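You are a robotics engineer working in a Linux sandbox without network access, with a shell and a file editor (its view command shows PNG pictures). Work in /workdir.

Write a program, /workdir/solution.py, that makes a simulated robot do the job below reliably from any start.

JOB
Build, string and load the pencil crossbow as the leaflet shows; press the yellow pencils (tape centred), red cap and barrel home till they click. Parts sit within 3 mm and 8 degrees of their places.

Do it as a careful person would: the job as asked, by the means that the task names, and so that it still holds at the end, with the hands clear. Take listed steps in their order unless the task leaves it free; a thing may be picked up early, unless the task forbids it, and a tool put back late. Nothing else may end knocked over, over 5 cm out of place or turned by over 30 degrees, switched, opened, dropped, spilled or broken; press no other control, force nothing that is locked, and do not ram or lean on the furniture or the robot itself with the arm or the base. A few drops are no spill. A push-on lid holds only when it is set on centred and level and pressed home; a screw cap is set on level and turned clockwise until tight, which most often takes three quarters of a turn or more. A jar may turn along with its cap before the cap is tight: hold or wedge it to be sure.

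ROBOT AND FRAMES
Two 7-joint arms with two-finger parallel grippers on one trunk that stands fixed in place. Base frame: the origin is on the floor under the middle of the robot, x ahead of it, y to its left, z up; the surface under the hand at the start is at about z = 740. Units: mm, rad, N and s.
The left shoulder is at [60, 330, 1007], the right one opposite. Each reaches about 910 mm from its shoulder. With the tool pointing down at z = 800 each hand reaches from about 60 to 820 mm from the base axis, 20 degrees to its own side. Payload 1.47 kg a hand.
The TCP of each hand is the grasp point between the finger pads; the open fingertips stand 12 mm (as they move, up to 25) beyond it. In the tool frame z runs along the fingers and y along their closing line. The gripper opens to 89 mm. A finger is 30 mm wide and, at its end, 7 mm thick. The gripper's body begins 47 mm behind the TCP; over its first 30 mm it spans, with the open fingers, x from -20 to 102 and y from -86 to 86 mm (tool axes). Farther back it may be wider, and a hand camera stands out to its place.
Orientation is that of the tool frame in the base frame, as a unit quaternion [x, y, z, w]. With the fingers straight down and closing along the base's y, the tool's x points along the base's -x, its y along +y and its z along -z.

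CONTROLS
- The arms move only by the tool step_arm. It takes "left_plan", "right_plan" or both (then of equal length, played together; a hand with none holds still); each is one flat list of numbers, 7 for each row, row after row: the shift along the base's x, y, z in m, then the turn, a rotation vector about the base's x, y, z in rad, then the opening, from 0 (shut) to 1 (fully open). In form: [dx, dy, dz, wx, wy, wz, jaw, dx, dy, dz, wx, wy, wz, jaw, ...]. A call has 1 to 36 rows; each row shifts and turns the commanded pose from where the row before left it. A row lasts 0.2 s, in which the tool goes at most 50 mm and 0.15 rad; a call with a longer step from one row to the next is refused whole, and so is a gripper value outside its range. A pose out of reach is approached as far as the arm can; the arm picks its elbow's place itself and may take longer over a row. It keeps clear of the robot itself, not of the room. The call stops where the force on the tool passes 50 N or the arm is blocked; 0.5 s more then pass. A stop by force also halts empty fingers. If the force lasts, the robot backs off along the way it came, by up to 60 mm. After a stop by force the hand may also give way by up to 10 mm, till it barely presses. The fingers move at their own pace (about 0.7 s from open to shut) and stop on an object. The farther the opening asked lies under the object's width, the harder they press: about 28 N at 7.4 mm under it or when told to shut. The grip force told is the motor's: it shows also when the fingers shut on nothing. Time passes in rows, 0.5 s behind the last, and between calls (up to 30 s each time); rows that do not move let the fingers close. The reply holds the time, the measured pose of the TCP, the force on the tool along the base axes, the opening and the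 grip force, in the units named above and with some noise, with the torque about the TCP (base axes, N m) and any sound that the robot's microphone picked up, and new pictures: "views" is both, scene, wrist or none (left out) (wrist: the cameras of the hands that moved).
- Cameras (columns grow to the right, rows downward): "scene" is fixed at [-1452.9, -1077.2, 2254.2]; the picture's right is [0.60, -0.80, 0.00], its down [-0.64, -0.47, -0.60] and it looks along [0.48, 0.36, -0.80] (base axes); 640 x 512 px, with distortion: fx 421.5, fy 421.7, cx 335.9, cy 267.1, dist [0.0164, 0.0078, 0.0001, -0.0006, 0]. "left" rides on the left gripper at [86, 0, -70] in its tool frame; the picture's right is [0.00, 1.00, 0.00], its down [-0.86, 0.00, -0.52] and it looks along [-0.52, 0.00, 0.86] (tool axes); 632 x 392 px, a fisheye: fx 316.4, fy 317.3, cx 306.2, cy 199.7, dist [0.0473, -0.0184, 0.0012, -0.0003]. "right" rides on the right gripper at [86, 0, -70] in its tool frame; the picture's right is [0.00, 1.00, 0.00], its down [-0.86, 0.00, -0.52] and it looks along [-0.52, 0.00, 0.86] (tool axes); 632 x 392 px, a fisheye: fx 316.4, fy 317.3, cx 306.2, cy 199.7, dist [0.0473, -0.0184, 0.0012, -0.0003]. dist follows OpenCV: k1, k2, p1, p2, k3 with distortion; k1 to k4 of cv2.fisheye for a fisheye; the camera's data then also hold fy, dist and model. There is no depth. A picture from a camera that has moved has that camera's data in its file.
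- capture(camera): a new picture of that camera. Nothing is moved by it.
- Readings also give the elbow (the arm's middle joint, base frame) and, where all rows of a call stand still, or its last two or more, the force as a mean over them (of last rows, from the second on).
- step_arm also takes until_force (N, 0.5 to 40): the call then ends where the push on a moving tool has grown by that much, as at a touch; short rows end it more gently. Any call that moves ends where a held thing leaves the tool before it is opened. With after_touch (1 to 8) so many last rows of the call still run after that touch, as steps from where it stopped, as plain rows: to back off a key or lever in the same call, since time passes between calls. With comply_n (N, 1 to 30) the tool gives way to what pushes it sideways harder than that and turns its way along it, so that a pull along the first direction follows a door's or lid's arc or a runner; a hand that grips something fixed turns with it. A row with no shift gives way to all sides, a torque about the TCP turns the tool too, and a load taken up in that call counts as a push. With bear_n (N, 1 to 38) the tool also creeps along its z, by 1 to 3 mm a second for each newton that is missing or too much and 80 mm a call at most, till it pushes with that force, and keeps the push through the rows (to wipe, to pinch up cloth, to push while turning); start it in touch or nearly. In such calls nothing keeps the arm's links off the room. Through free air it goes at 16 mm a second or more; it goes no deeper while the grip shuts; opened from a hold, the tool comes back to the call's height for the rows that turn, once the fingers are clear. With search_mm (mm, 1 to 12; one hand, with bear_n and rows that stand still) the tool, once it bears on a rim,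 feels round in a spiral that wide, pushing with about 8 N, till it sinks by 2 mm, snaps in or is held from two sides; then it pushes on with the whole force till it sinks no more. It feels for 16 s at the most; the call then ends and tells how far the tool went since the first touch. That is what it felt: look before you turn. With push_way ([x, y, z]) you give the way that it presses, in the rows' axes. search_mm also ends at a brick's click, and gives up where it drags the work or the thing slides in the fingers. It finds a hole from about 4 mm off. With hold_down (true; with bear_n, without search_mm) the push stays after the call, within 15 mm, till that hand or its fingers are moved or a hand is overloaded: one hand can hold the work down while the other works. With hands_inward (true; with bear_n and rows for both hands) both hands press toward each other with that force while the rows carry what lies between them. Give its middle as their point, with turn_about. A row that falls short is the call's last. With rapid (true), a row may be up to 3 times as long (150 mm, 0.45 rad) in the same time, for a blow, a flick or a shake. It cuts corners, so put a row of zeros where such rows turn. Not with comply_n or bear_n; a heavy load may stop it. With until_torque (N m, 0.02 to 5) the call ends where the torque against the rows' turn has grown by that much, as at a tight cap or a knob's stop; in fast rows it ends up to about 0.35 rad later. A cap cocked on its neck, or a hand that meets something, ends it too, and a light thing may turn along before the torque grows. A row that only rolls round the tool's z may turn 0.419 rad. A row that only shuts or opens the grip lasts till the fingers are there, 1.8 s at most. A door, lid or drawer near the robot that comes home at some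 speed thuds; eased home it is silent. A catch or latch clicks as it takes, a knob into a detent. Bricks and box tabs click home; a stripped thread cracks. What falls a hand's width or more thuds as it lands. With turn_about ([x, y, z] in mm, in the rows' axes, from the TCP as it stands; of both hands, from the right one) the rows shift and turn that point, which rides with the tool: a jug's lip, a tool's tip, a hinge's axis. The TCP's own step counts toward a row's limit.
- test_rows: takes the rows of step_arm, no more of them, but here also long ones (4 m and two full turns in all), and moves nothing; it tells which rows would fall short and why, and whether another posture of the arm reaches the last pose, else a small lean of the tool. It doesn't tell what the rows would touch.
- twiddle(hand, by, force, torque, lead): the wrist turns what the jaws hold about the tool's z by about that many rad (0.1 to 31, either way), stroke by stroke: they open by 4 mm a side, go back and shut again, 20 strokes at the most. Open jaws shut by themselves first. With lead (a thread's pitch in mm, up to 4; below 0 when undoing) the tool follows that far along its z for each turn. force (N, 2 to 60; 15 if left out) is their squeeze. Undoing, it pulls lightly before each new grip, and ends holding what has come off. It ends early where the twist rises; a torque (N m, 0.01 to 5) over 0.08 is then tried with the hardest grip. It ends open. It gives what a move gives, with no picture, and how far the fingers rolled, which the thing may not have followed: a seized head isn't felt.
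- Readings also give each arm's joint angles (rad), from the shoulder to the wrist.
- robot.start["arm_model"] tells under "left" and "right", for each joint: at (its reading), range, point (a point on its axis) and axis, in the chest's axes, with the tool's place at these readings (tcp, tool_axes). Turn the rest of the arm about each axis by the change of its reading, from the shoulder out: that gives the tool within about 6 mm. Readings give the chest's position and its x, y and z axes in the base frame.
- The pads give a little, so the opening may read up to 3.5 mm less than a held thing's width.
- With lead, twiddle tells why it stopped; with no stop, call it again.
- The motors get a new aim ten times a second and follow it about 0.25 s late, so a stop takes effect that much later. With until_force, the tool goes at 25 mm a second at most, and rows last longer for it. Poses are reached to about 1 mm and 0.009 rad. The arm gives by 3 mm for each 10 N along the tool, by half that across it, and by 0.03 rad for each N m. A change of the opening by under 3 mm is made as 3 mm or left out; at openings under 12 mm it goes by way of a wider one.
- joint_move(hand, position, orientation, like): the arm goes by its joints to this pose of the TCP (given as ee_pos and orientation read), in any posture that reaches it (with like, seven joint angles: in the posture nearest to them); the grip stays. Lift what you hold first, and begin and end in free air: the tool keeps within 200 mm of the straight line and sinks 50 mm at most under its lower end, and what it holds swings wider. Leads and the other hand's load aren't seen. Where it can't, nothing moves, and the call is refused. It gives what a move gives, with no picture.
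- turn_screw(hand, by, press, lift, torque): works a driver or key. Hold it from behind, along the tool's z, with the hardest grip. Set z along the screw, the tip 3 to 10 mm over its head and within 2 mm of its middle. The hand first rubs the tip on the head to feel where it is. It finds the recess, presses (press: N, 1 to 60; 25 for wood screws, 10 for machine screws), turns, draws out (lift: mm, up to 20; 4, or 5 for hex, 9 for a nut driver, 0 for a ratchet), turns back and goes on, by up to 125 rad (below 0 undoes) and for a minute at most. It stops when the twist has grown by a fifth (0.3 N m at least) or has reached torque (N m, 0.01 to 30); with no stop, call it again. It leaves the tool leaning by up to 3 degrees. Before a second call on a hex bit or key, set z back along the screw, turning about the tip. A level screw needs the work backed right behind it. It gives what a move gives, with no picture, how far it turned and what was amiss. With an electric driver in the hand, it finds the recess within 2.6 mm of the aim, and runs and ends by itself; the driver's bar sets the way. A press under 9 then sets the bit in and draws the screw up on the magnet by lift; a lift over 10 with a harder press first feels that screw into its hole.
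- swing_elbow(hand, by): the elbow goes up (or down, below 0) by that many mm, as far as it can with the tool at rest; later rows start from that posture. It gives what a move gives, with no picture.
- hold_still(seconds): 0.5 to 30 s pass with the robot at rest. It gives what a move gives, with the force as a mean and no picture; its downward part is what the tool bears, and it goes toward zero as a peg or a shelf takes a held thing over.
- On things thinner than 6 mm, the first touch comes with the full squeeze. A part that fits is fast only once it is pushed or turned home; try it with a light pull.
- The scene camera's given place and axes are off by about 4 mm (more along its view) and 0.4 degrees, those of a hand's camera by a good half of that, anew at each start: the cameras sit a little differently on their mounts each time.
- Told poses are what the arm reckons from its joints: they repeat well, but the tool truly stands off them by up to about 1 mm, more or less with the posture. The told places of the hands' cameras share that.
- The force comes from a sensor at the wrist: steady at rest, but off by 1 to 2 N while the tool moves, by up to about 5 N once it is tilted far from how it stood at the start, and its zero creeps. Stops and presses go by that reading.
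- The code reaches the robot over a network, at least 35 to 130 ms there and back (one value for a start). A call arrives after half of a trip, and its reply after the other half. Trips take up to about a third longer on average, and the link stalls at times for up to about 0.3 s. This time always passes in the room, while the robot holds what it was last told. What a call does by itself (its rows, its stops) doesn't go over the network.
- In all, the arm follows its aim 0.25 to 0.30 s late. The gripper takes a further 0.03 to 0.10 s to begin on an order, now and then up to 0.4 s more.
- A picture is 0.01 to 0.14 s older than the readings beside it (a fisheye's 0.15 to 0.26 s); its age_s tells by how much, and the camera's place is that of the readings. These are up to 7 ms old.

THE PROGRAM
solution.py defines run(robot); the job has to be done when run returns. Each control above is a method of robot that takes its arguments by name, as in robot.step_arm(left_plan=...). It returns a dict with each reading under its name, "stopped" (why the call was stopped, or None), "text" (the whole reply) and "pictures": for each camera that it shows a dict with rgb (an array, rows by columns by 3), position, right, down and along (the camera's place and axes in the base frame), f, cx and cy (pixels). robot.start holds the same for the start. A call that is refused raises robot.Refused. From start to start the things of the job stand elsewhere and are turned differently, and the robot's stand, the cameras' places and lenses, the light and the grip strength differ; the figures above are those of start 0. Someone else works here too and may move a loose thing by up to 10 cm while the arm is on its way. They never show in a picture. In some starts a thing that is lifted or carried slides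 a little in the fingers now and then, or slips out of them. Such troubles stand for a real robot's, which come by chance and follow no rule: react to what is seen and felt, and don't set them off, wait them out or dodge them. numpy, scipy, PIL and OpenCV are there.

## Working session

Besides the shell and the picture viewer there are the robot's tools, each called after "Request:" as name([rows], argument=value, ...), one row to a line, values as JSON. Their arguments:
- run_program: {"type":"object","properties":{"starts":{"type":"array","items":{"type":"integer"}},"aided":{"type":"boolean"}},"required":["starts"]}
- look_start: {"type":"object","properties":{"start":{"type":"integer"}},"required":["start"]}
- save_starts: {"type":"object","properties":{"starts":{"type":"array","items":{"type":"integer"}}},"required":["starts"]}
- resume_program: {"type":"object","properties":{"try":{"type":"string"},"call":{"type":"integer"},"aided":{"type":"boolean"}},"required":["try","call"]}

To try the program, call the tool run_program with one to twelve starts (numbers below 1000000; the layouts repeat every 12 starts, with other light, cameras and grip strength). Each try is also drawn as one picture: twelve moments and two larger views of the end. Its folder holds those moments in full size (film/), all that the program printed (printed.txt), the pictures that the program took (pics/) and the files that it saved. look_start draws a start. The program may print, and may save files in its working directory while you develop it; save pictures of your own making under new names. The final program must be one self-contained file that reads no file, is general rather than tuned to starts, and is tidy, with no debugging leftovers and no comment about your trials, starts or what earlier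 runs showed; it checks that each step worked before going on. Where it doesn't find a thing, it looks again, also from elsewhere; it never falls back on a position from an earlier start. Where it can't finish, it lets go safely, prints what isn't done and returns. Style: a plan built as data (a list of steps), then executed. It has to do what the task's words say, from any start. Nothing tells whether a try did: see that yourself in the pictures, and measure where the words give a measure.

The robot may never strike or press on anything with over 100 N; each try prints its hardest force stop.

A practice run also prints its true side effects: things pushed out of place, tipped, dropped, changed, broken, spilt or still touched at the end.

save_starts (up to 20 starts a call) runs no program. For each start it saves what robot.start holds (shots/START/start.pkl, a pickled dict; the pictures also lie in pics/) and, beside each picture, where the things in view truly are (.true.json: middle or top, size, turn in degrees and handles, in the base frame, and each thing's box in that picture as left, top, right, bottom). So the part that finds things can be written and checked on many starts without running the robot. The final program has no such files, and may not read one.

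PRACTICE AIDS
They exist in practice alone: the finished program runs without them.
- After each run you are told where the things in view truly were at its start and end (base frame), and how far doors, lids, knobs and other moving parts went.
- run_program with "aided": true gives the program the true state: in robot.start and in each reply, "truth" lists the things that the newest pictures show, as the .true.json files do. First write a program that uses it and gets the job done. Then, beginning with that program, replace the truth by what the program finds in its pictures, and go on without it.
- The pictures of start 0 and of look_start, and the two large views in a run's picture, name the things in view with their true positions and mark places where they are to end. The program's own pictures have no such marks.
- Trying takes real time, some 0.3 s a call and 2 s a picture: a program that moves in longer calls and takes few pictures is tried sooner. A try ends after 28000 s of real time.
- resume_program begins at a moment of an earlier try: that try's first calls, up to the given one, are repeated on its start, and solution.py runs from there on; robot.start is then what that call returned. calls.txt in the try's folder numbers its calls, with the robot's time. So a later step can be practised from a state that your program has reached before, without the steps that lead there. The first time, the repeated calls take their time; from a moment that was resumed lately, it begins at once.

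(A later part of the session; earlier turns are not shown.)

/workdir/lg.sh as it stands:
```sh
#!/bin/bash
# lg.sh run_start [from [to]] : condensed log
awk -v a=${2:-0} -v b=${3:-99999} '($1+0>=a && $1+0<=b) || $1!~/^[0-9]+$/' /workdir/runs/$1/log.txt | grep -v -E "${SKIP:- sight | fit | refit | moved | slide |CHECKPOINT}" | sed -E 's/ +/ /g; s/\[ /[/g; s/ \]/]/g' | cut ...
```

Request:
run_program(starts=[168,169,170,171,172,173,174,175,176,177,178,179])

```text
start 168: the program ran to its end; ended at 1594 s after 1181 calls; force stops 0; side effects: none; picture: runs/033_start168/film.png
truly, at the start (base frame, mm): crossbow jig middle [391.0, 184.0, 774.0], turned -94.0 degrees; stock pencil middle [384.0, 457.0, 765.0], turned 2.0 degrees; stock pencil middle [385.0, 417.0, 765.0], turned 2.0 degrees; cross saddle middle [350.0, -267.0, 750.0], turned -61.0 degrees; wound band middle [530.0, 202.0, 746.0], turned -32.0 degrees; wound band middle [405.0, -88.0, 755.0], turned -90.0 degrees; banded clothes peg middle [334.0, -55.0, 763.0], turned 116.0 degrees; string tip middle [333.0, 24.0, 751.0], turned 16.0 degrees; string tip middle [350.0, -7.0, 763.0], turned 101.0 degrees; eraser-tipped dart middle [320.0, 375.0, 766.0], turned -178.0 degrees; taped pencil middle [382.0, 537.0, 765.0], turned -88.0 degrees; taped pencil middle [383.0, 497.0, 765.0], turned -88.0 degrees; cross cap middle [551.0, -160.0, 754.0], turned 111.0 degrees; short barrel middle [446.0, 378.0, 765.0], turned 2.0 degrees; clip board middle [400.0, -103.0, 750.0], turned -90.0 degrees; bowstring middle [327.0, 5.0, 753.0]
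truly, at the end (base frame, mm): crossbow jig middle [391.0, 184.0, 774.0], turned -94.0 degrees; stock pencil middle [388.0, 203.0, 804.0], turned -94.0 degrees; stock pencil middle [396.0, 202.0, 804.0], turned -94.0 degrees; cross saddle middle [388.0, 140.0, 798.0], turned -4.0 degrees; wound band middle [334.0, 143.0, 796.0], turned 87.0 degrees; wound band middle [442.0, 136.0, 796.0], turned -94.0 degrees; banded clothes peg middle [398.0, 288.0, 811.0], turned -94.0 degrees; string tip middle [309.0, 144.0, 804.0], turned -94.0 degrees; string tip middle [466.0, 135.0, 804.0], turned 86.0 degrees; eraser-tipped dart middle [384.0, 81.0, 814.0], turned -95.0 degrees; taped pencil middle [388.0, 144.0, 797.0], turned -94.0 degrees; taped pencil middle [388.0, 135.0, 797.0], turned -94.0 degrees; cross cap middle [386.0, 121.0, 810.0], turned -94.0 degrees; short barrel middle [385.0, 91.0, 815.0], turned -94.0 degrees; pencil board middle [374.0, 456.0, 753.0], turned -89.0 degrees; bowstring middle [388.0, 139.0, 816.0]
The crossbow is built, strung and loaded.
calls 1181 cpu 268

start 169: the program ran to its end; ended at 1555 s after 1147 calls; force stops 0; side effects: none; picture: runs/033_start169/film.png
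truly, at the start (base frame, mm): crossbow jig middle [515.0, 84.0, 774.0], turned -91.0 degrees; stock pencil middle [516.0, 369.0, 765.0], turned 16.0 degrees; stock pencil middle [527.0, 331.0, 765.0], turned 16.0 degrees; cross saddle middle [354.0, -292.0, 759.0], turned 41.0 degrees; wound band middle [644.0, 39.0, 746.0], turned 162.0 degrees; wound band middle [505.0, -188.0, 755.0], turned -90.0 degrees; banded clothes peg middle [432.0, -175.0, 763.0], turned 34.0 degrees; string tip middle [565.0, -117.0, 764.0], turned -109.0 degrees; string tip middle [591.0, -126.0, 763.0], turned 82.0 degrees; eraser-tipped dart middle [474.0, 275.0, 766.0], turned -164.0 degrees; taped pencil middle [495.0, 447.0, 765.0], turned -74.0 degrees; taped pencil middle [506.0, 408.0, 765.0], turned -74.0 degrees; cross cap middle [374.0, -365.0, 748.0], turned -178.0 degrees; short barrel middle [596.0, 308.0, 765.0], turned 16.0 degrees; bowstring middle [573.0, -111.0, 759.0]; crossbow leaflet middle [814.0, 67.0, 873.0], turned -88.0 degrees
truly, at the end (base frame, mm): crossbow jig middle [513.0, 83.0, 774.0], turned -92.0 degrees; stock pencil middle [510.0, 101.0, 804.0], turned -92.0 degrees; stock pencil middle [518.0, 101.0, 804.0], turned -92.0 degrees; cross saddle middle [511.0, 38.0, 798.0], turned 88.0 degrees; wound band middle [457.0, 39.0, 796.0], turned -92.0 degrees; wound band middle [565.0, 36.0, 796.0], turned -92.0 degrees; banded clothes peg middle [517.0, 186.0, 811.0], turned -92.0 degrees; string tip middle [432.0, 40.0, 804.0], turned -92.0 degrees; string tip middle [590.0, 35.0, 804.0], turned 88.0 degrees; eraser-tipped dart middle [509.0, -20.0, 814.0], turned -92.0 degrees; taped pencil middle [511.0, 42.0, 797.0], turned -92.0 degrees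; taped pencil middle [511.0, 34.0, 797.0], turned -92.0 degrees; cross cap middle [511.0, 19.0, 810.0], turned -92.0 degrees; short barrel middle [510.0, -11.0, 815.0], turned -92.0 degrees; pencil board middle [507.0, 367.0, 753.0], turned -75.0 degrees
The crossbow is built, strung and loaded.
calls 1147 cpu 237

start 170: the program ran to its end; ended at 1523 s after 1204 calls; force stops 0; side effects: none; picture: runs/033_start170/film.png
truly, at the start (base frame, mm): crossbow jig middle [472.0, 41.0, 774.0], turned -93.0 degrees; stock pencil middle [484.0, 309.0, 765.0], turned 7.0 degrees; stock pencil middle [489.0, 270.0, 765.0], turned 7.0 degrees; cross saddle middle [613.0, -85.0, 750.0], turned -12.0 degrees; wound band middle [307.0, -100.0, 746.0], turned -178.0 degrees; wound band middle [455.0, -238.0, 755.0], turned -90.0 degrees; banded clothes peg middle [505.0, -317.0, 758.0], turned -27.0 degrees; string tip middle [658.0, -323.0, 750.0], turned 111.0 degrees; string tip middle [646.0, -377.0, 748.0], turned 127.0 degrees; eraser-tipped dart middle [429.0, 221.0, 766.0], turned -173.0 degrees; taped pencil middle [474.0, 389.0, 765.0], turned -83.0 degrees; taped pencil middle [479.0, 349.0, 765.0], turned -83.0 degrees; cross cap middle [339.0, -424.0, 748.0], turned -28.0 degrees; short barrel middle [554.0, 237.0, 765.0], turned 7.0 degrees; clip board middle [450.0, -253.0, 750.0], turned -90.0 degrees; bowstring middle [636.0, -330.0, 741.0]
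truly, at the end (base frame, mm): crossbow jig middle [470.0, 39.0, 774.0], turned -93.0 degrees; stock pencil middle [467.0, 58.0, 804.0], turned -93.0 degrees; stock pencil middle [475.0, 57.0, 804.0], turned -93.0 degrees; wound band middle [415.0, -2.0, 796.0], turned -95.0 degrees; wound band middle [520.0, -9.0, 796.0], turned -94.0 degrees; banded clothes peg middle [476.0, 143.0, 811.0], turned -93.0 degrees; string tip middle [389.0, 0.0, 805.0], turned -93.0 degrees; string tip middle [546.0, -11.0, 804.0], turned 87.0 degrees; eraser-tipped dart middle [464.0, -63.0, 814.0], turned -94.0 degrees; taped pencil middle [467.0, -1.0, 797.0], turned -94.0 degrees; taped pencil middle [467.0, -10.0, 797.0], turned -94.0 degrees; cross cap middle [466.0, -24.0, 810.0], turned -94.0 degrees; short barrel middle [464.0, -54.0, 815.0], turned -94.0 degrees; pencil board middle [474.0, 308.0, 753.0], turned -83.0 degrees; clip board middle [450.0, -253.0, 750.0], turned -90.0 degrees
The crossbow is built, strung and loaded.
calls 1204 cpu 222

start 171: the program ran to its end; ended at 1593 s after 1164 calls; force stops 0; side effects: none; picture: runs/033_start171/film.png
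truly, at the start (base frame, mm): crossbow jig middle [531.0, 130.0, 774.0], turned -76.0 degrees; stock pencil middle [494.0, 421.0, 765.0], turned 2.0 degrees; stock pencil middle [495.0, 381.0, 765.0], turned 2.0 degrees; cross saddle middle [690.0, -257.0, 750.0], turned 95.0 degrees; wound band middle [610.0, -324.0, 746.0], turned 137.0 degrees; wound band middle [498.0, -127.0, 755.0], turned -92.0 degrees; banded clothes peg middle [350.0, -219.0, 763.0], turned -49.0 degrees; string tip middle [523.0, -112.0, 763.0], turned 56.0 degrees; string tip middle [587.0, -170.0, 757.0], turned 18.0 degrees; eraser-tipped dart middle [430.0, 339.0, 766.0], turned -178.0 degrees; taped pencil middle [491.0, 501.0, 765.0], turned -88.0 degrees; taped pencil middle [492.0, 461.0, 765.0], turned -88.0 degrees; cross cap middle [577.0, -67.0, 757.0], turned -91.0 degrees; short barrel middle [556.0, 342.0, 765.0], turned 2.0 degrees; clip board middle [493.0, -142.0, 750.0], turned -92.0 degrees; bowstring middle [544.0, -155.0, 753.0]
truly, at the end (base frame, mm): crossbow jig middle [529.0, 128.0, 774.0], turned -77.0 degrees; stock pencil middle [521.0, 145.0, 804.0], turned -76.0 degrees; stock pencil middle [529.0, 147.0, 804.0], turned -76.0 degrees; cross saddle middle [540.0, 85.0, 798.0], turned 104.0 degrees; wound band middle [592.0, 98.0, 796.0], turned 104.0 degrees; wound band middle [489.0, 72.0, 796.0], turned -76.0 degrees; banded clothes peg middle [505.0, 229.0, 811.0], turned -76.0 degrees; string tip middle [616.0, 104.0, 804.0], turned 104.0 degrees; string tip middle [464.0, 66.0, 804.0], turned -76.0 degrees; eraser-tipped dart middle [554.0, 29.0, 814.0], turned -76.0 degrees; taped pencil middle [539.0, 89.0, 797.0], turned -76.0 degrees; taped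 pencil middle [541.0, 81.0, 797.0], turned -76.0 degrees; cross cap middle [545.0, 67.0, 810.0], turned -76.0 degrees; short barrel middle [552.0, 37.0, 815.0], turned -76.0 degrees; pencil board middle [484.0, 421.0, 753.0], turned -88.0 degrees
The crossbow is built, strung and loaded.
calls 1164 cpu 247

start 172: the program ran to its end; ended at 1595 s after 1173 calls; force stops 0; side effects: none; picture: runs/033_start172/film.png
truly, at the start (base frame, mm): crossbow jig middle [445.0, 134.0, 774.0], turned -95.0 degrees; stock pencil middle [437.0, 396.0, 765.0], turned 3.0 degrees; stock pencil middle [439.0, 356.0, 765.0], turned 3.0 degrees; cross saddle middle [430.0, -296.0, 758.0], turned -127.0 degrees; wound band middle [307.0, 218.0, 746.0], turned 77.0 degrees; wound band middle [438.0, -167.0, 755.0], turned -89.0 degrees; banded clothes peg middle [336.0, -249.0, 763.0], turned 1.0 degrees; string tip middle [552.0, 13.0, 751.0], turned -65.0 degrees; string tip middle [406.0, -11.0, 751.0], turned -111.0 degrees; eraser-tipped dart middle [374.0, 313.0, 766.0], turned -177.0 degrees; taped pencil middle [433.0, 476.0, 765.0], turned -87.0 degrees; taped pencil middle [435.0, 436.0, 765.0], turned -87.0 degrees; cross cap middle [736.0, -222.0, 748.0], turned 124.0 degrees; short barrel middle [501.0, 318.0, 765.0], turned 3.0 degrees; clip board middle [433.0, -182.0, 750.0], turned -89.0 degrees; bowstring middle [479.0, -15.0, 743.0]
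truly, at the end (base frame, mm): crossbow jig middle [442.0, 132.0, 774.0], turned -97.0 degrees; stock pencil middle [440.0, 150.0, 804.0], turned -96.0 degrees; stock pencil middle [448.0, 149.0, 804.0], turned -96.0 degrees; cross saddle middle [437.0, 87.0, 798.0], turned -96.0 degrees; wound band middle [384.0, 93.0, 796.0], turned 85.0 degrees; wound band middle [491.0, 81.0, 796.0], turned -95.0 degrees; banded clothes peg middle [453.0, 235.0, 811.0], turned -96.0 degrees; string tip middle [515.0, 78.0, 804.0], turned 83.0 degrees; string tip middle [359.0, 96.0, 804.0], turned -97.0 degrees; eraser-tipped dart middle [430.0, 29.0, 814.0], turned -96.0 degrees; taped pencil middle [438.0, 91.0, 797.0], turned -96.0 degrees; taped pencil middle [437.0, 83.0, 797.0], turned -96.0 degrees; cross cap middle [435.0, 68.0, 810.0], turned -96.0 degrees; short barrel middle [432.0, 39.0, 815.0], turned -96.0 degrees; pencil board middle [427.0, 395.0, 753.0], turned -87.0 degrees
The crossbow is built, strung and loaded.
calls 1173 cpu 206

start 173: the program ran to its end; ended at 1730 s after 1244 calls; force stops 0; side effects: none; picture: runs/033_start173/film.png
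truly, at the start (base frame, mm): crossbow jig middle [622.0, 65.0, 774.0], turned -89.0 degrees; stock pencil middle [633.0, 360.0, 765.0], turned 10.0 degrees; stock pencil middle [640.0, 321.0, 765.0], turned 10.0 degrees; cross saddle middle [781.0, -32.0, 750.0], turned 25.0 degrees; wound band middle [528.0, -211.0, 755.0], turned -11.0 degrees; wound band middle [581.0, -189.0, 755.0], turned -94.0 degrees; banded clothes peg middle [634.0, -353.0, 750.0], turned -180.0 degrees; string tip middle [626.0, -81.0, 751.0], turned -23.0 degrees; string tip middle [552.0, -74.0, 753.0], turned -10.0 degrees; eraser-tipped dart middle [581.0, 270.0, 766.0], turned -170.0 degrees; taped pencil middle [618.0, 439.0, 765.0], turned -80.0 degrees; taped pencil middle [626.0, 400.0, 765.0], turned -80.0 degrees; cross cap middle [677.0, -189.0, 757.0], turned 40.0 degrees; short barrel middle [706.0, 291.0, 765.0], turned 10.0 degrees; clip board middle [575.0, -204.0, 750.0], turned -94.0 degrees; bowstring middle [589.0, -61.0, 760.0]
truly, at the end (base frame, mm): crossbow jig middle [622.0, 64.0, 774.0], turned -89.0 degrees; stock pencil middle [618.0, 82.0, 804.0], turned -89.0 degrees; stock pencil middle [626.0, 82.0, 804.0], turned -89.0 degrees; cross saddle middle [623.0, 20.0, 798.0], turned 91.0 degrees; wound band middle [677.0, 20.0, 796.0], turned 91.0 degrees; wound band middle [570.0, 18.0, 796.0], turned -89.0 degrees; banded clothes peg middle [621.0, 168.0, 811.0], turned -89.0 degrees; string tip middle [701.0, 20.0, 804.0], turned 91.0 degrees; string tip middle [544.0, 18.0, 804.0], turned -89.0 degrees; eraser-tipped dart middle [624.0, -39.0, 814.0], turned -90.0 degrees; taped pencil middle [622.0, 23.0, 797.0], turned -89.0 degrees; taped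 pencil middle [623.0, 15.0, 797.0], turned -89.0 degrees; cross cap middle [623.0, 1.0, 810.0], turned -89.0 degrees; short barrel middle [623.0, -30.0, 815.0], turned -89.0 degrees
The crossbow is built, strung and loaded.
calls 1244 cpu 261

start 174: the program ran to its end; ended at 1688 s after 1239 calls; force stops 0; side effects: none; picture: runs/033_start174/film.png
truly, at the start (base frame, mm): crossbow jig middle [482.0, 93.0, 774.0], turned -91.0 degrees; stock pencil middle [485.0, 366.0, 765.0], turned 7.0 degrees; stock pencil middle [490.0, 327.0, 765.0], turned 7.0 degrees; cross saddle middle [431.0, -72.0, 755.0], turned -92.0 degrees; wound band middle [357.0, 76.0, 746.0], turned 101.0 degrees; wound band middle [436.0, -179.0, 755.0], turned -93.0 degrees; banded clothes peg middle [517.0, -216.0, 763.0], turned 68.0 degrees; string tip middle [369.0, -90.0, 766.0], turned 132.0 degrees; string tip middle [355.0, -235.0, 763.0], turned 129.0 degrees; eraser-tipped dart middle [430.0, 279.0, 766.0], turned -173.0 degrees; taped pencil middle [475.0, 446.0, 765.0], turned -83.0 degrees; taped pencil middle [480.0, 406.0, 765.0], turned -83.0 degrees; cross cap middle [677.0, -305.0, 748.0], turned -110.0 degrees; short barrel middle [555.0, 294.0, 765.0], turned 7.0 degrees; bowstring middle [362.0, -162.0, 775.0]; clip board middle [431.0, -193.0, 750.0], turned -93.0 degrees
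truly, at the end (base frame, mm): crossbow jig middle [478.0, 89.0, 774.0], turned -93.0 degrees; stock pencil middle [475.0, 108.0, 804.0], turned -94.0 degrees; stock pencil middle [483.0, 107.0, 804.0], turned -94.0 degrees; cross saddle middle [475.0, 45.0, 798.0], turned -93.0 degrees; wound band middle [422.0, 48.0, 796.0], turned 87.0 degrees; wound band middle [529.0, 41.0, 796.0], turned -92.0 degrees; banded clothes peg middle [484.0, 193.0, 811.0], turned -93.0 degrees; string tip middle [397.0, 50.0, 804.0], turned -93.0 degrees; string tip middle [554.0, 40.0, 804.0], turned 87.0 degrees; eraser-tipped dart middle [472.0, -13.0, 814.0], turned -93.0 degrees; taped pencil middle [475.0, 49.0, 797.0], turned -94.0 degrees; taped pencil middle [475.0, 40.0, 797.0], turned -94.0 degrees; cross cap middle [474.0, 26.0, 810.0], turned -93.0 degrees; short barrel middle [472.0, -4.0, 815.0], turned -93.0 degrees; pencil board middle [475.0, 365.0, 753.0], turned -83.0 degrees
397 FAILURE the cap slipped out of the fingers lay>carry_over>travel><genexpr>>glide><genexpr>>follow>check_load
The crossbow is built, strung and loaded.
calls 1239 cpu 255

start 175: the program ran to its end; ended at 1599 s after 1212 calls; force stops 0; side effects: none; picture: runs/033_start175/film.png
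truly, at the start (base frame, mm): crossbow jig middle [444.0, 185.0, 774.0], turned -85.0 degrees; stock pencil middle [449.0, 474.0, 765.0], turned -6.0 degrees; stock pencil middle [445.0, 434.0, 765.0], turned -6.0 degrees; cross saddle middle [506.0, -165.0, 759.0], turned -63.0 degrees; wound band middle [266.0, 1.0, 746.0], turned -93.0 degrees; wound band middle [429.0, -76.0, 755.0], turned -92.0 degrees; banded clothes peg middle [364.0, -260.0, 754.0], turned -32.0 degrees; string tip middle [562.0, 81.0, 752.0], turned 5.0 degrees; string tip middle [547.0, 51.0, 748.0], turned -37.0 degrees; eraser-tipped dart middle [374.0, 402.0, 766.0], turned 174.0 degrees; taped pencil middle [459.0, 553.0, 765.0], turned -96.0 degrees; taped pencil middle [454.0, 514.0, 765.0], turned -96.0 degrees; cross cap middle [607.0, 248.0, 748.0], turned -153.0 degrees; short barrel middle [500.0, 387.0, 765.0], turned -6.0 degrees; pencil board middle [440.0, 475.0, 753.0], turned -96.0 degrees; clip board middle [424.0, -91.0, 750.0], turned -92.0 degrees
truly, at the end (base frame, mm): crossbow jig middle [437.0, 180.0, 774.0], turned -89.0 degrees; stock pencil middle [433.0, 198.0, 804.0], turned -89.0 degrees; stock pencil middle [442.0, 198.0, 804.0], turned -89.0 degrees; cross saddle middle [438.0, 135.0, 798.0], turned 1.0 degrees; wound band middle [384.0, 133.0, 796.0], turned -89.0 degrees; wound band middle [494.0, 136.0, 796.0], turned -87.0 degrees; banded clothes peg middle [436.0, 283.0, 811.0], turned -90.0 degrees; string tip middle [517.0, 136.0, 804.0], turned 91.0 degrees; string tip middle [360.0, 133.0, 804.0], turned -89.0 degrees; eraser-tipped dart middle [439.0, 77.0, 814.0], turned -88.0 degrees; taped pencil middle [438.0, 139.0, 797.0], turned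 -89.0 degrees; taped pencil middle [438.0, 130.0, 797.0], turned -89.0 degrees; cross cap middle [438.0, 116.0, 810.0], turned -89.0 degrees; short barrel middle [439.0, 86.0, 815.0], turned -89.0 degrees; pencil board middle [440.0, 475.0, 753.0], turned -96.0 degrees
583 FAILURE the left band is not in its place thread_on>verify
The crossbow is built, strung and loaded.
calls 1212 cpu 258

start 176: the program ran to its end; ended at 1575 s after 1208 calls; force stops 0; side effects: none; picture: runs/033_start176/film.png
truly, at the start (base frame, mm): crossbow jig middle [394.0, 36.0, 774.0], turned -97.0 degrees; stock pencil middle [394.0, 326.0, 765.0], turned 5.0 degrees; stock pencil middle [397.0, 286.0, 765.0], turned 5.0 degrees; cross saddle middle [403.0, -379.0, 756.0], turned -106.0 degrees; wound band middle [553.0, 83.0, 746.0], turned -82.0 degrees; wound band middle [396.0, -246.0, 755.0], turned -92.0 degrees; banded clothes peg middle [292.0, -184.0, 763.0], turned 158.0 degrees; string tip middle [340.0, -236.0, 767.0], turned -149.0 degrees; string tip middle [313.0, -251.0, 765.0], turned 147.0 degrees; eraser-tipped dart middle [334.0, 240.0, 766.0], turned -175.0 degrees; taped pencil middle [387.0, 405.0, 765.0], turned -85.0 degrees; taped pencil middle [390.0, 366.0, 765.0], turned -85.0 degrees; cross cap middle [504.0, -180.0, 757.0], turned 164.0 degrees; short barrel middle [460.0, 250.0, 765.0], turned 5.0 degrees; bowstring middle [330.0, -254.0, 758.0]; clip board middle [391.0, -261.0, 750.0], turned -92.0 degrees
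truly, at the end (base frame, mm): crossbow jig middle [397.0, 34.0, 774.0], turned -95.0 degrees; stock pencil middle [394.0, 52.0, 804.0], turned -95.0 degrees; stock pencil middle [403.0, 51.0, 804.0], turned -96.0 degrees; wound band middle [339.0, -6.0, 796.0], turned -95.0 degrees; wound band middle [447.0, -16.0, 796.0], turned -95.0 degrees; banded clothes peg middle [407.0, 137.0, 811.0], turned -95.0 degrees; string tip middle [471.0, -19.0, 804.0], turned 85.0 degrees; string tip middle [314.0, -4.0, 804.0], turned -95.0 degrees; eraser-tipped dart middle [387.0, -69.0, 814.0], turned -95.0 degrees; taped pencil middle [393.0, -7.0, 797.0], turned -95.0 degrees; taped pencil middle [392.0, -15.0, 797.0], turned -95.0 degrees; cross cap middle [391.0, -30.0, 810.0], turned -95.0 degrees; short barrel middle [388.0, -60.0, 815.0], turned -95.0 degrees; pencil board middle [384.0, 325.0, 753.0], turned -85.0 degrees; clip board middle [391.0, -261.0, 750.0], turned -92.0 degrees
98 FAILURE the saddle is not where it was lay>fetch>pick>last_look
The crossbow is built, strung and loaded.
calls 1208 cpu 241

start 177: the program ran to its end; ended at 1538 s after 1160 calls; force stops 0; side effects: none; picture: runs/033_start177/film.png
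truly, at the start (base frame, mm): crossbow jig middle [481.0, 129.0, 774.0], turned -83.0 degrees; stock pencil middle [469.0, 426.0, 765.0], turned 8.0 degrees; stock pencil middle [474.0, 387.0, 765.0], turned 8.0 degrees; cross saddle middle [646.0, 34.0, 750.0], turned 79.0 degrees; wound band middle [410.0, -318.0, 746.0], turned -127.0 degrees; wound band middle [455.0, -138.0, 755.0], turned -90.0 degrees; banded clothes peg middle [304.0, 12.0, 754.0], turned -125.0 degrees; string tip middle [651.0, -227.0, 751.0], turned 15.0 degrees; string tip middle [553.0, -239.0, 763.0], turned 61.0 degrees; eraser-tipped dart middle [414.0, 338.0, 766.0], turned -172.0 degrees; taped pencil middle [457.0, 506.0, 765.0], turned -82.0 degrees; taped pencil middle [463.0, 466.0, 765.0], turned -82.0 degrees; cross cap middle [574.0, -294.0, 750.0], turned -56.0 degrees; short barrel middle [539.0, 355.0, 765.0], turned 8.0 degrees; clip board middle [450.0, -153.0, 750.0], turned -90.0 degrees; bowstring middle [609.0, -248.0, 759.0]
truly, at the end (base frame, mm): crossbow jig middle [478.0, 126.0, 774.0], turned -84.0 degrees; stock pencil middle [472.0, 144.0, 804.0], turned -84.0 degrees; stock pencil middle [480.0, 145.0, 804.0], turned -84.0 degrees; cross saddle middle [483.0, 82.0, 798.0], turned 96.0 degrees; wound band middle [536.0, 87.0, 796.0], turned -84.0 degrees; wound band middle [431.0, 76.0, 796.0], turned -84.0 degrees; banded clothes peg middle [467.0, 229.0, 811.0], turned -84.0 degrees; string tip middle [405.0, 74.0, 804.0], turned -84.0 degrees; string tip middle [561.0, 90.0, 804.0], turned 96.0 degrees; eraser-tipped dart middle [489.0, 24.0, 814.0], turned -85.0 degrees; taped pencil middle [483.0, 86.0, 797.0], turned -84.0 degrees; taped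 pencil middle [483.0, 78.0, 797.0], turned -84.0 degrees; cross cap middle [485.0, 63.0, 810.0], turned -84.0 degrees; short barrel middle [488.0, 33.0, 815.0], turned -84.0 degrees; pencil board middle [459.0, 425.0, 753.0], turned -82.0 degrees
The crossbow is built, strung and loaded.
calls 1160 cpu 213

start 178: the program ran to its end; ended at 1705 s after 1307 calls; force stops 0; side effects: none; picture: runs/033_start178/film.png
truly, at the start (base frame, mm): crossbow jig middle [476.0, 135.0, 774.0], turned -88.0 degrees; stock pencil middle [479.0, 429.0, 765.0], turned 12.0 degrees; stock pencil middle [487.0, 390.0, 765.0], turned 12.0 degrees; cross saddle middle [290.0, -185.0, 759.0], turned 113.0 degrees; wound band middle [378.0, -338.0, 746.0], turned 87.0 degrees; wound band middle [434.0, -128.0, 755.0], turned -88.0 degrees; banded clothes peg middle [634.0, -228.0, 754.0], turned 80.0 degrees; string tip middle [588.0, -70.0, 763.0], turned -113.0 degrees; string tip middle [573.0, -159.0, 763.0], turned 171.0 degrees; eraser-tipped dart middle [431.0, 336.0, 766.0], turned -168.0 degrees; taped pencil middle [462.0, 507.0, 765.0], turned -78.0 degrees; taped pencil middle [470.0, 468.0, 765.0], turned -78.0 degrees; cross cap middle [309.0, -261.0, 753.0], turned -157.0 degrees; short barrel middle [555.0, 362.0, 765.0], turned 12.0 degrees; clip board middle [429.0, -144.0, 750.0], turned -88.0 degrees; bowstring middle [555.0, -105.0, 764.0]
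truly, at the end (base frame, mm): crossbow jig middle [473.0, 133.0, 774.0], turned -89.0 degrees; stock pencil middle [469.0, 151.0, 804.0], turned -89.0 degrees; stock pencil middle [477.0, 151.0, 804.0], turned -89.0 degrees; cross saddle middle [474.0, 89.0, 798.0], turned -179.0 degrees; wound band middle [528.0, 89.0, 796.0], turned 90.0 degrees; wound band middle [421.0, 87.0, 796.0], turned -90.0 degrees; banded clothes peg middle [472.0, 237.0, 811.0], turned -89.0 degrees; string tip middle [553.0, 90.0, 804.0], turned 91.0 degrees; string tip middle [395.0, 87.0, 804.0], turned -89.0 degrees; eraser-tipped dart middle [475.0, 31.0, 814.0], turned -89.0 degrees; taped pencil middle [474.0, 92.0, 797.0], turned -89.0 degrees; taped pencil middle [474.0, 84.0, 797.0], turned -89.0 degrees; cross cap middle [474.0, 70.0, 810.0], turned -89.0 degrees; short barrel middle [475.0, 40.0, 815.0], turned -89.0 degrees; pencil board middle [469.0, 427.0, 753.0], turned -78.0 degrees
The crossbow is built, strung and loaded.
calls 1307 cpu 275

start 179: the program ran to its end; ended at 1586 s after 1149 calls; force stops 0; side effects: none; picture: runs/033_start179/film.png
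truly, at the start (base frame, mm): crossbow jig middle [415.0, 72.0, 774.0], turned -90.0 degrees; stock pencil middle [406.0, 356.0, 765.0], turned 14.0 degrees; stock pencil middle [416.0, 317.0, 765.0], turned 14.0 degrees; cross saddle middle [565.0, 37.0, 750.0], turned -160.0 degrees; wound band middle [259.0, 42.0, 746.0], turned 103.0 degrees; wound band middle [400.0, -193.0, 755.0], turned -90.0 degrees; banded clothes peg middle [336.0, -309.0, 763.0], turned 174.0 degrees; string tip middle [381.0, -163.0, 763.0], turned 20.0 degrees; string tip middle [395.0, -107.0, 765.0], turned 132.0 degrees; eraser-tipped dart middle [362.0, 262.0, 766.0], turned -166.0 degrees; taped pencil middle [387.0, 433.0, 765.0], turned -76.0 degrees; taped pencil middle [396.0, 395.0, 765.0], turned -76.0 degrees; cross cap middle [653.0, -225.0, 748.0], turned -166.0 degrees; short barrel middle [485.0, 292.0, 765.0], turned 14.0 degrees; clip board middle [395.0, -208.0, 750.0], turned -90.0 degrees; bowstring middle [398.0, -115.0, 760.0]
truly, at the end (base frame, mm): crossbow jig middle [415.0, 72.0, 774.0], turned -90.0 degrees; stock pencil middle [411.0, 90.0, 804.0], turned -90.0 degrees; stock pencil middle [419.0, 90.0, 804.0], turned -90.0 degrees; wound band middle [362.0, 27.0, 796.0], turned 91.0 degrees; wound band middle [470.0, 27.0, 796.0], turned -91.0 degrees; banded clothes peg middle [415.0, 176.0, 811.0], turned -90.0 degrees; string tip middle [494.0, 27.0, 804.0], turned 90.0 degrees; string tip middle [336.0, 27.0, 804.0], turned -90.0 degrees; eraser-tipped dart middle [415.0, -31.0, 814.0], turned -90.0 degrees; taped pencil middle [415.0, 31.0, 797.0], turned -90.0 degrees; taped pencil middle [415.0, 23.0, 797.0], turned -90.0 degrees; cross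 cap middle [415.0, 8.0, 810.0], turned -90.0 degrees; short barrel middle [415.0, -22.0, 815.0], turned -90.0 degrees; pencil board middle [397.0, 353.0, 753.0], turned -76.0 degrees; clip board middle [395.0, -208.0, 750.0], turned -90.0 degrees
The crossbow is built, strung and loaded.
calls 1149 cpu 253
```

```bash
cd /workdir; cp -r src bak/src_l; ls runs/033_start175 | grep -v pkl; ls runs/033_start175/film; grep -E "STEP|verify|FAIL|pushed on|jammed" runs/033_start175/log.txt | sed 's/  */ /g' | cut -c1-170; grep -h "pushed on" runs/033_*/log.txt
```

```text
calls.txt
film
film.png
log.txt
pics
printed.txt
solution.py
00_0s.png
01_43s.png
02_121s.png
03_174s.png
04_241s.png
05_374s.png
06_518s.png
07_800s.png
08_960s.png
09_1127s.png
10_1392s.png
11_1599s.png
 0 STEP lay saddle 0 0.0
 117 pushed on 2.732942745411833 [ 0.3 -0.1 -0.2]
 126 verify saddle [-0.26 0.38 -0.11 0.04 0.41 -0.14] [0.73, 0.73] [1.93, 1.93] 
 126 STEP lay first yellow pencil 0 164.2
 172 verify first yellow pencil [0.95 0.21 0.2 0. 0.04 0.47] [0.71, 0.71] [1.83, 1.83] 
 178 verify saddle [ 0.16 0.36 -0.07 0.49 0.39 -0.09] [0.69, 0.68] [1.68, 1.68] 
 178 STEP press first yellow pencil 0 217.5
 199 verify first yellow pencil [ 0.07 -0.05 0.18 0. -0.09 0.47] [0.75, 0.75] [1.98, 1.98] 
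 199 STEP lay second yellow pencil 0 243.3
 241 verify second yellow pencil [ 0.59 -0.11 0.01 0. -0.02 0.35] [0.67, 0.67] [1.7, 1.71] 
 241 STEP press second yellow pencil 0 291.7
 260 verify second yellow pencil [-0.02 -0.16 0.18 -0. -0.14 0.46] [0.65, 0.65] [1.73, 1.73] 
 260 STEP lay first green pencil 0 314.7
 302 verify first green pencil [-0.21 0.18 0.29 0. 0.01 0.08] [0.87, 0.87] [2.19, 2.19] 
 302 STEP lay second green pencil 0 360.1
 343 verify second green pencil [-0.25 0.55 0.3 0. 0.12 0.01] [0.85, 0.85] [2.05, 2.06] 
 349 verify first green pencil [-0.23 0.29 0.24 0. 0.16 0.06] [0.83, 0.84] [1.99, 1.99] 
 349 STEP lay cap 0 413.3
 392 verify cap [-0.12 -0.19 1.38 0.34 -0.09 0.17] [0.73, 0.73] [1.99, 1.99] 
 398 verify first green pencil [-0.41 0.1 0.3 0. -0.08 -0.16] [0.8, 0.8] [1.86, 1.86] 
 404 verify second green pencil [-0.47 0.38 0.34 0. 0.08 -0.23] [0.78, 0.78] [1.83, 1.83] 
 404 STEP press cap 0 475.3
 423 verify cap [ 0.07 -0.08 0.16 0.37 -0.04 0.09] [0.71, 0.71] [2.08, 2.08] 
 423 STEP thread_on right band 0 499.7
 509 verify right band [-0.73 -0.35 -0.07 0.07 0.49 0.42] [0.84, 0.84] [1.69, 1.69] 
 509 STEP thread_on left band 0 608.1
 583 verify left band [-31.97 -0.38 -0.09 -0.21 3.11 -0.11] [0.18, 0.45, 0.17] [0.56, 1.21, 0.56] 
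 583 FAILURE the left band is not in its place thread_on>verify
 583 STEP thread_on left band 1 699.7
 598 verify left band [-27.65 -0.66 0.04 -0.06 0.08 0.52] [0.2, 0.72, 0.17] [0.64, 1.51, 0.58] 
 643 verify left band [-1.87 -0.39 -0.02 0.06 -0.01 1.79] [0.42, 0.77] [0.97, 1.59] 
 643 STEP thread_on peg 0 777.9
 730 verify peg [ 0.07 0.19 -0.29 0.17 1.32 -0.13] [0.58, 0.58] [1.36, 1.36] 
 730 STEP straighten right tip 0 896.3
 807 STEP lay barrel 0 1052.5
 853 verify barrel [ 0.63 -1.19 -0.17 0. 0.07 -0.4 ] [0.71, 0.7] [1.96, 1.94] 
 853 STEP press barrel 0 1115.5
 870 verify barrel [-0.24 -0.9 0.12 -0. 0.19 0.42] [0.7, 0.76] [2.03, 2.09] 
 870 STEP first_tip right tip 0 1137.3
 965 verify right tip [ 0.23 -0.41 0.16 0.13 -0.04 -0.05] [0.75, 0.74] [1.95, 1.95] 
 965 STEP confirm right band 0 1277.4
 971 verify right band [-0.62 -0.42 0.14 0.04 -0.67 -0.19] [0.79, 0.79] [1.57, 1.57] 
 971 STEP second_tip left tip 0 1281.5
1096 verify left tip [ 0.11 -0.27 0.36 -0.12 2.41 -0.06] [0.75, 0.75] [2.0, 2.0] 
1096 STEP confirm left band 0 1463.5
1102 verify left band [-1.63 -0.31 -0.32 -0.04 0.68 1.43] [0.45, 0.76] [1.07, 1.51] 
1102 STEP check_string left tip 0 1467.8
1108 STEP load dart 0 1472.1
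1187 verify dart [-0.24 0.83 -1.2 0. 0.77 0.34] [0.84, 0.86] [1.61, 1.64] 
1187 STEP confirm right tip 0 1572.7
1197 verify right tip [-0.01 -0.42 0.35 -0.21 2.35 0.09] [0.75, 0.75] [1.88, 1.88] 
1197 STEP confirm peg 0 1584.0
1208 verify peg [ 0.18 0.39 -0.13 -0.3 1.13 -0.42] [0.57, 0.57] [1.33, 1.33] 
 399    pushed on 3.031332134692434 [ 0.7 -0.2 -0.5]
 118    pushed on 1.5876249301403504 [-0.1  0.   0.4]
 116    pushed on 2.7621726472480077 [1.1 2.2 2.5]
 120    pushed on 3.470956035607628 [-0.8  1.7  2.4]
 128    pushed on 3.2709560356075826 [0.4 2.  2.6]
 117    pushed on 2.732942745411833 [ 0.3 -0.1 -0.2]
 123    pushed on 3.268944526849623 [-0.5  0.   0.1]
```

View /workdir/runs/033_start175/film.png

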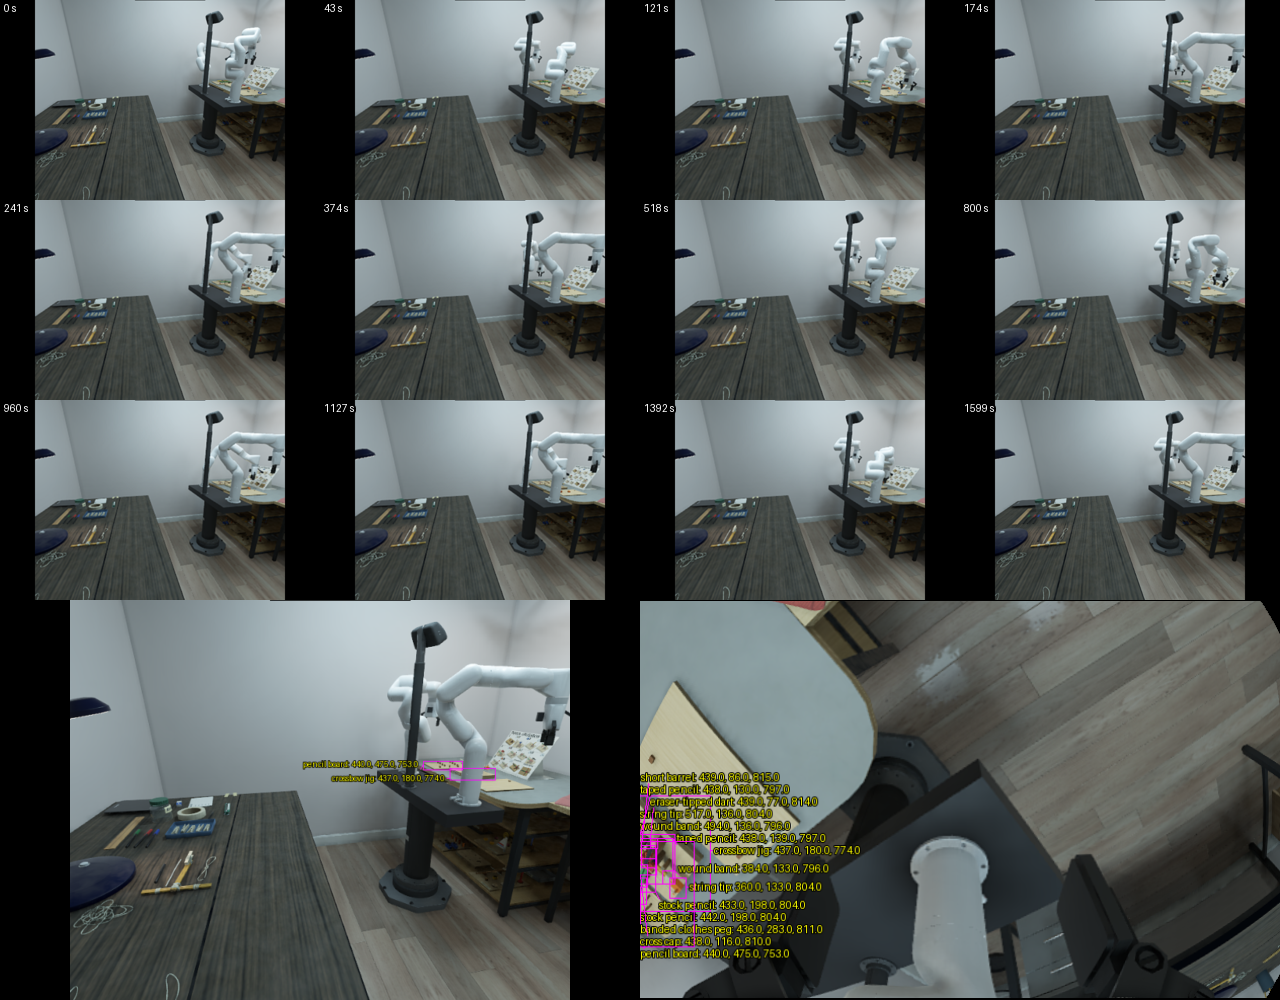

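```bash
cd /workdir; SKIP="head pan" ./lg.sh 033_start175 535 645 | sed 's/  */ /g' | cut -c1-190 | head -120; cat dev.py | head -60
```

```text
 538 held [-0.01 0.05 -0.43 -0.79 -0.59 -0.15] [-2.9 -1.7 28.8]
 539 refit jig 0.63 426
 539 moved jig [0.13 -1.17 0. -0. 0. 0.01]
 539 in hand [0.19 -0.04 0.02 0. 0.03 0.] 0.56 slid [0.07 -0.05 0.1 -0. 0.9 0.] 0.58 
 539 guides -0.08 [0.04 0.05] [0.38, 0.41]
 544 touch [0.19 -0.15 0.05 -0.23 -0.2 -0.17] True
 552 slide [-44.21 -0.31 0.24 -0.33 0.15 0.51] F [0. 0. 0.] M [0.01 0.01 0.]
 553 slide [-42.9 -0.21 0.54 -0.33 0.15 0.51] F [0.09 -0.11 0.2] M [0.01 0.02 0.]
 554 slide [-42.9 -0.21 0.44 -0.33 0.15 0.51] F [-0.2 0.02 0.3] M [-0. -0.03 -0.]
 555 slide [-41.11 -0.36 0.64 -0.33 0.15 0.51] F [0.1 -0.01 0.3] M [0. 0.02 0.]
 556 slide [-39.69 -0.17 0.74 -0.33 0.15 0.51] F [-0.08 0.21 0.1] M [-0.03 0. -0.]
 557 slide [-39.16 0.09 0.24 -0.33 0.15 0.51] F [-0.11 -0.09 0.1] M [0.01 -0. 0.]
 558 slide [-39.04 0.12 0.63 -0.44 0.38 0.4] F [-2.37 -0.81 -0.7] M [-0.04 0.08 -0.02]
 559 slide [-38.73 0.29 0.53 -0.44 0.38 0.28] F [-3.9 -1.09 -1.2] M [-0.02 0.06 -0.02]
 560 slide [-38.53 0.28 0.43 -0.44 0.38 0.28] F [-3.91 -1.19 -0.3] M [-0.02 0.08 -0.03]
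 561 slide [-38.06 0.34 0.22 -0.43 0.5 0.28] F [-4.81 -1.21 -0.3] M [-0.01 0.11 -0.04]
 562 slide [-36.88 1.32 0.22 -0.2 0.49 0.17] F [-4.72 -0.12 -0.6] M [0.01 0.11 -0.02]
 563 slide [-33.82 1.73 -0.46 -0.1 0.14 0.28] F [-0.24 3.23 1.1] M [0.06 -0. 0.03]
 564 slide [-31.82 1.53 -0.16 -0.22 0.14 0.28] F [-1.32 2.21 0.1] M [0.09 0.01 0.03]
 565 slide [-29.2 1.71 -0.06 -0.22 0.14 0.28] F [-1.52 2.23 0.1] M [0.06 0.02 0.03]
 566 slide [-27.04 1.64 -0.07 -0.21 0.26 0.28] F [-2.18 1.58 -0.] M [0.05 0.03 0.01]
 567 slide [-24.88 2.86 -0.07 -0.21 0.37 0.17] F [-4.44 0.86 -1.1] M [0.03 0.07 -0.03]
 568 slide [-22.59 3.87 -0.07 -0.21 0.37 0.05] F [-5.35 2.04 -1.1] M [0.07 0.12 -0.04]
 569 refit jig 0.4 398
 583 refit jig 0.7 1098
 583 moved jig [2. -4.39 0. 0. 0. -1.7]
 583 verify left band [-31.97 -0.38 -0.09 -0.21 3.11 -0.11] [0.18, 0.45, 0.17] [0.56, 1.21, 0.56] 
 583 FAILURE the left band is not in its place thread_on>verify
 583 STEP thread_on left band 1 699.7
 592 refit jig 0.74 1473
 592 moved jig [0.33 -0.31 -0. -0. 0. -0.1]
 592 sight band 0.52 [521.52 145.31 766.]
 592 fit band [523.99 141.3 796.68] tilt 0 [0.7 0.31 1.57] True
 592 fit band [523.99 141.3 796.68] tilt 180 [0.7 0.31 1.57] True
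 592 studied band [523.99 141.3 796.68] tilt 0.0 yaw -176.6 0.7 
 598 refit jig 0.76 932
 598 moved jig [-0.52 0.21 -0. 0. 0. 0.02]
 598 verify left band [-27.65 -0.66 0.04 -0.06 0.08 0.52] [0.2, 0.72, 0.17] [0.64, 1.51, 0.58] 
 598 choose band 3956 863 5 5 right cost 0.41 w 21.8 open 32.8 drop 0.0 tip [-3. 0. -7.] lean 0>0 yaw 3>3 seatcost 0.0
 604 last look [-0.58 -0.17 -0. 0.01 -0. 0.02] 0.76 0.0
 611 picked [-0.1 0.09 -0.42 0.01 0.01 -0.38] opening 20.9 width 21.8 force [-0.1 0.8 0.2]
 611 hold 3.8 [-150. -50. 29.73] [381.65 289.73 793.5 -0.21 -0.16 0. -45.]
 617 held [-0.38 0.08 -0.19 -0.62 -0.37 0.04] [-4.3 -4.7 31.9]
 618 slide [-27.92 -0.18 0.2 -0.11 -0.01 0.38] F [0. 0. 0.] M [0.01 -0.02 -0.01]
 619 slide [-25. 0.31 0. 0.01 -0.01 0.38] F [-0.56 0.73 0.2] M [0.02 -0.01 -0.01]
 620 slide [-21.79 0.31 0.6 -0.11 -0.01 0.38] F [-0.98 0.35 0.1] M [0.01 -0.03 -0.02]
 621 slide [-17.4 0.13 0.1 0.01 -0.01 0.38] F [-1.09 0.25 -0.] M [-0.02 0.01 -0.03]
 622 slide [-13.57 0.65 -0.1 0.01 -0.01 0.38] F [-1.32 1.57 0.8] M [0.01 0.02 -0.01]
 623 slide [-10.09 0.87 0.2 0.01 0.1 0.26] F [-2.74 1.24 0.3] M [0.02 -0.01 -0.02]
 624 slide [-7.47 1.93 0.39 0.02 0.22 0.15] F [-4.33 1.62 0.2] M [0.02 0.05 -0.04]
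 625 slide [-2.13 3.25 0.21 0.24 -0.02 0.26] F [-1.16 4.86 0.6] M [0.08 0.01 0.01]
 626 slide [-1.12 3.3 -0.09 0.24 -0.02 0.26] F [-1.68 4.49 0.4] M [0.06 0.01 0.02]
 627 slide [1.22 3.29 0.11 0.24 -0.13 0.38] F [-0.07 4.61 0.] M [0.05 -0. 0.]
 643 refit jig 0.72 885
 643 moved jig [2.64 -3.89 0. 0. 0. -1.64]
 643 verify left band [-1.87 -0.39 -0.02 0.06 -0.01 1.79] [0.42, 0.77] [0.97, 1.59] 
 643 CHECKPOINT 11 cpu 100 rss 288 05:32
 643 STEP thread_on peg 0 777.9
import sys,glob,os,pickle,json,inspect,time
import numpy as np
np.set_printoptions(suppress=True,precision=2,linewidth=170)
for _f in sorted(glob.glob('/workdir/src/*.py')):
    exec(compile(open(_f).read(),_f,'exec'),globals())
from scipy.optimize import least_squares
def ld(f): return np.load(f,allow_pickle=True).item()
def defaults(f): return {k:v.default for k,v in inspect.signature(f).parameters.items()}
def crop(view,P,half,size=400,bodies=(),gain=1.15,label=None,fing=True):
    P=np.array(P,float); C=view.camera(); o=C[:3,3]; z=P-o; D=np.linalg.norm(z); z/=D
    x=-C[:3,0]; x=unit(x-z*(x@z)); y=np.cross(z,x)
    g=(np.arange(size)-(size-1)/2)/(size/2)*half
    u,v=np.meshgrid(g,g); m=view.project(P+u[...,None]*x+v[...,None]*y).astype(np.float32)
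    im=cv2.remap(np.ascontiguousarray(view.rgb[:,:,::-1]),m[...,0],m[...,1],cv2.INTER_CUBIC)
    im=np.clip(255*(im/255.)**0.8*gain,0,255).astype(np.uint8)
    others=list(bodies)+([Body(fingers(view.opening),np.eye(4),hand=view.hand)] if fing else [])
    for k,b in enumerate(bodies):
        if b.seen_at(view) is None: continue
        idx,_=visible_edges(view,b,others); d=apply(b.seen_at(view),b.shape.points[idx])-o; d=d*(D/(d@z))[:,None]
        for p in np.stack([d@x,d@y],-1)/half*(size/2)+(size-1)/2:
            if abs(p).max()<5000: cv2.circle(im,(int(p[0]*4),int(p[1]*4)),4,[(255,255,0),(255,0,255),(0,255,255),(0,255,0)][k%4],-1,cv2.LINE_AA,2)
    if label is not None: cv2.putText(im,str(label),(5,18),0,0.55,(0,0,255),2)
    return im
def sheet(ims,cols,name='/workdir/v/a.png'):
    ims=list(ims)
    while len(ims)%cols: ims=ims+[np.zeros_like(ims[0])]
    cv2.imwrite(name,np.vstack([np.hstack(ims[i:i+cols]) for i in range(0,len(ims),cols)]))
def fitdims(fn,par,free,groups,reaches=(3,2,1.5),spacing=1,screens=(),wprior=0.3):
    """groups: list of (body, views); the body's shape is replaced"""
    par=dict(par)
    for reach in reaches:
        sh=Shape(fn(**par),spacing); obs=[]
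        for b,vs in groups:
            b.shape=sh
            for v in vs:
                m=measure(v,b,[b]+list(screens)+list(getattr(b,'screens',[])),reach)
                if m: obs.append((groups.index((b,vs)),v,sh.source[m[0]],m[1],m[2],m[4]*m[5]))
        G=len(groups); N=len(obs)
        def res(x):
            p=dict(par); p.update(zip(free,x[6*G+3*N:])); V=np.vstack(fn(**p)); out=[]
            for i,(gi,v,s,u,n,q) in enumerate(obs):
                b=groups[gi][0]; T=b.seen_at(v)@nudged(np.eye(4),x[6*gi:6*gi+6]*[1,1,1,.03,.03,.03]*(b.spread is not None))
                a,c=V[s[:,0].astype(int)],V[s[:,1].astype(int)]
                out.append(((v.project(apply(T,a+(c-a)*s[:,2:])+x[6*G+3*i:6*G+3*i+3]*(b.hand is None))-u)*n).sum(1)*np.sqrt(q))
            return np.r_[np.concatenate(out),x[:6*G]*.05,x[6*G:6*G+3*N]*2,wprior*(x[6*G+3*N:]-x0[6*G+3*N:])]
        x0=np.r_[np.zeros(6*G+3*N),[par[k] for k in free]]
        r=least_squares(res,x0,loss='cauchy',f_scale=max(.4,reach/5),max_nfev=10); x=r.x
        for gi,(b,vs) in enumerate(groups): b.T=b.T@nudged(np.eye(4),x[6*gi:6*gi+6]*[1,1,1,.03,.03,.03]*(b.spread is not None))
        par.update(zip(free,x[6*G+3*N:]))
    print(fn.__name__,'med',np.median(np.abs(r.fun)).round(3),{k:round(float(v),2) for k,v in par.items()})
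    for b,vs in groups: b.shape=Shape(fn(**par),spacing)
    return par
def loadk(f,mounts=None):
    d=pickle.load(open(f,'rb')); v=View.__new__(View)
    mounts={} if mounts is None else mounts
    if d['hand'] not in mounts:
        m=Mount.__new__(Mount); m.told=d['told']; m.error=d['merr'].copy(); m.wood=d.get('wood',np.array([.03,-.25])); mounts[d['hand']]=m
    v.mount=mounts[d['hand']]
    for k in ('hand','rgb','focal','middle','dist','reading','error','opening'): setattr(v,k,d[k])
    v.size=np.array(v.rgb.shape[1::-1]); v.maps={}; v.raw=d; v.tag=f[:-4].split('_')[-1]; v.file=f
```

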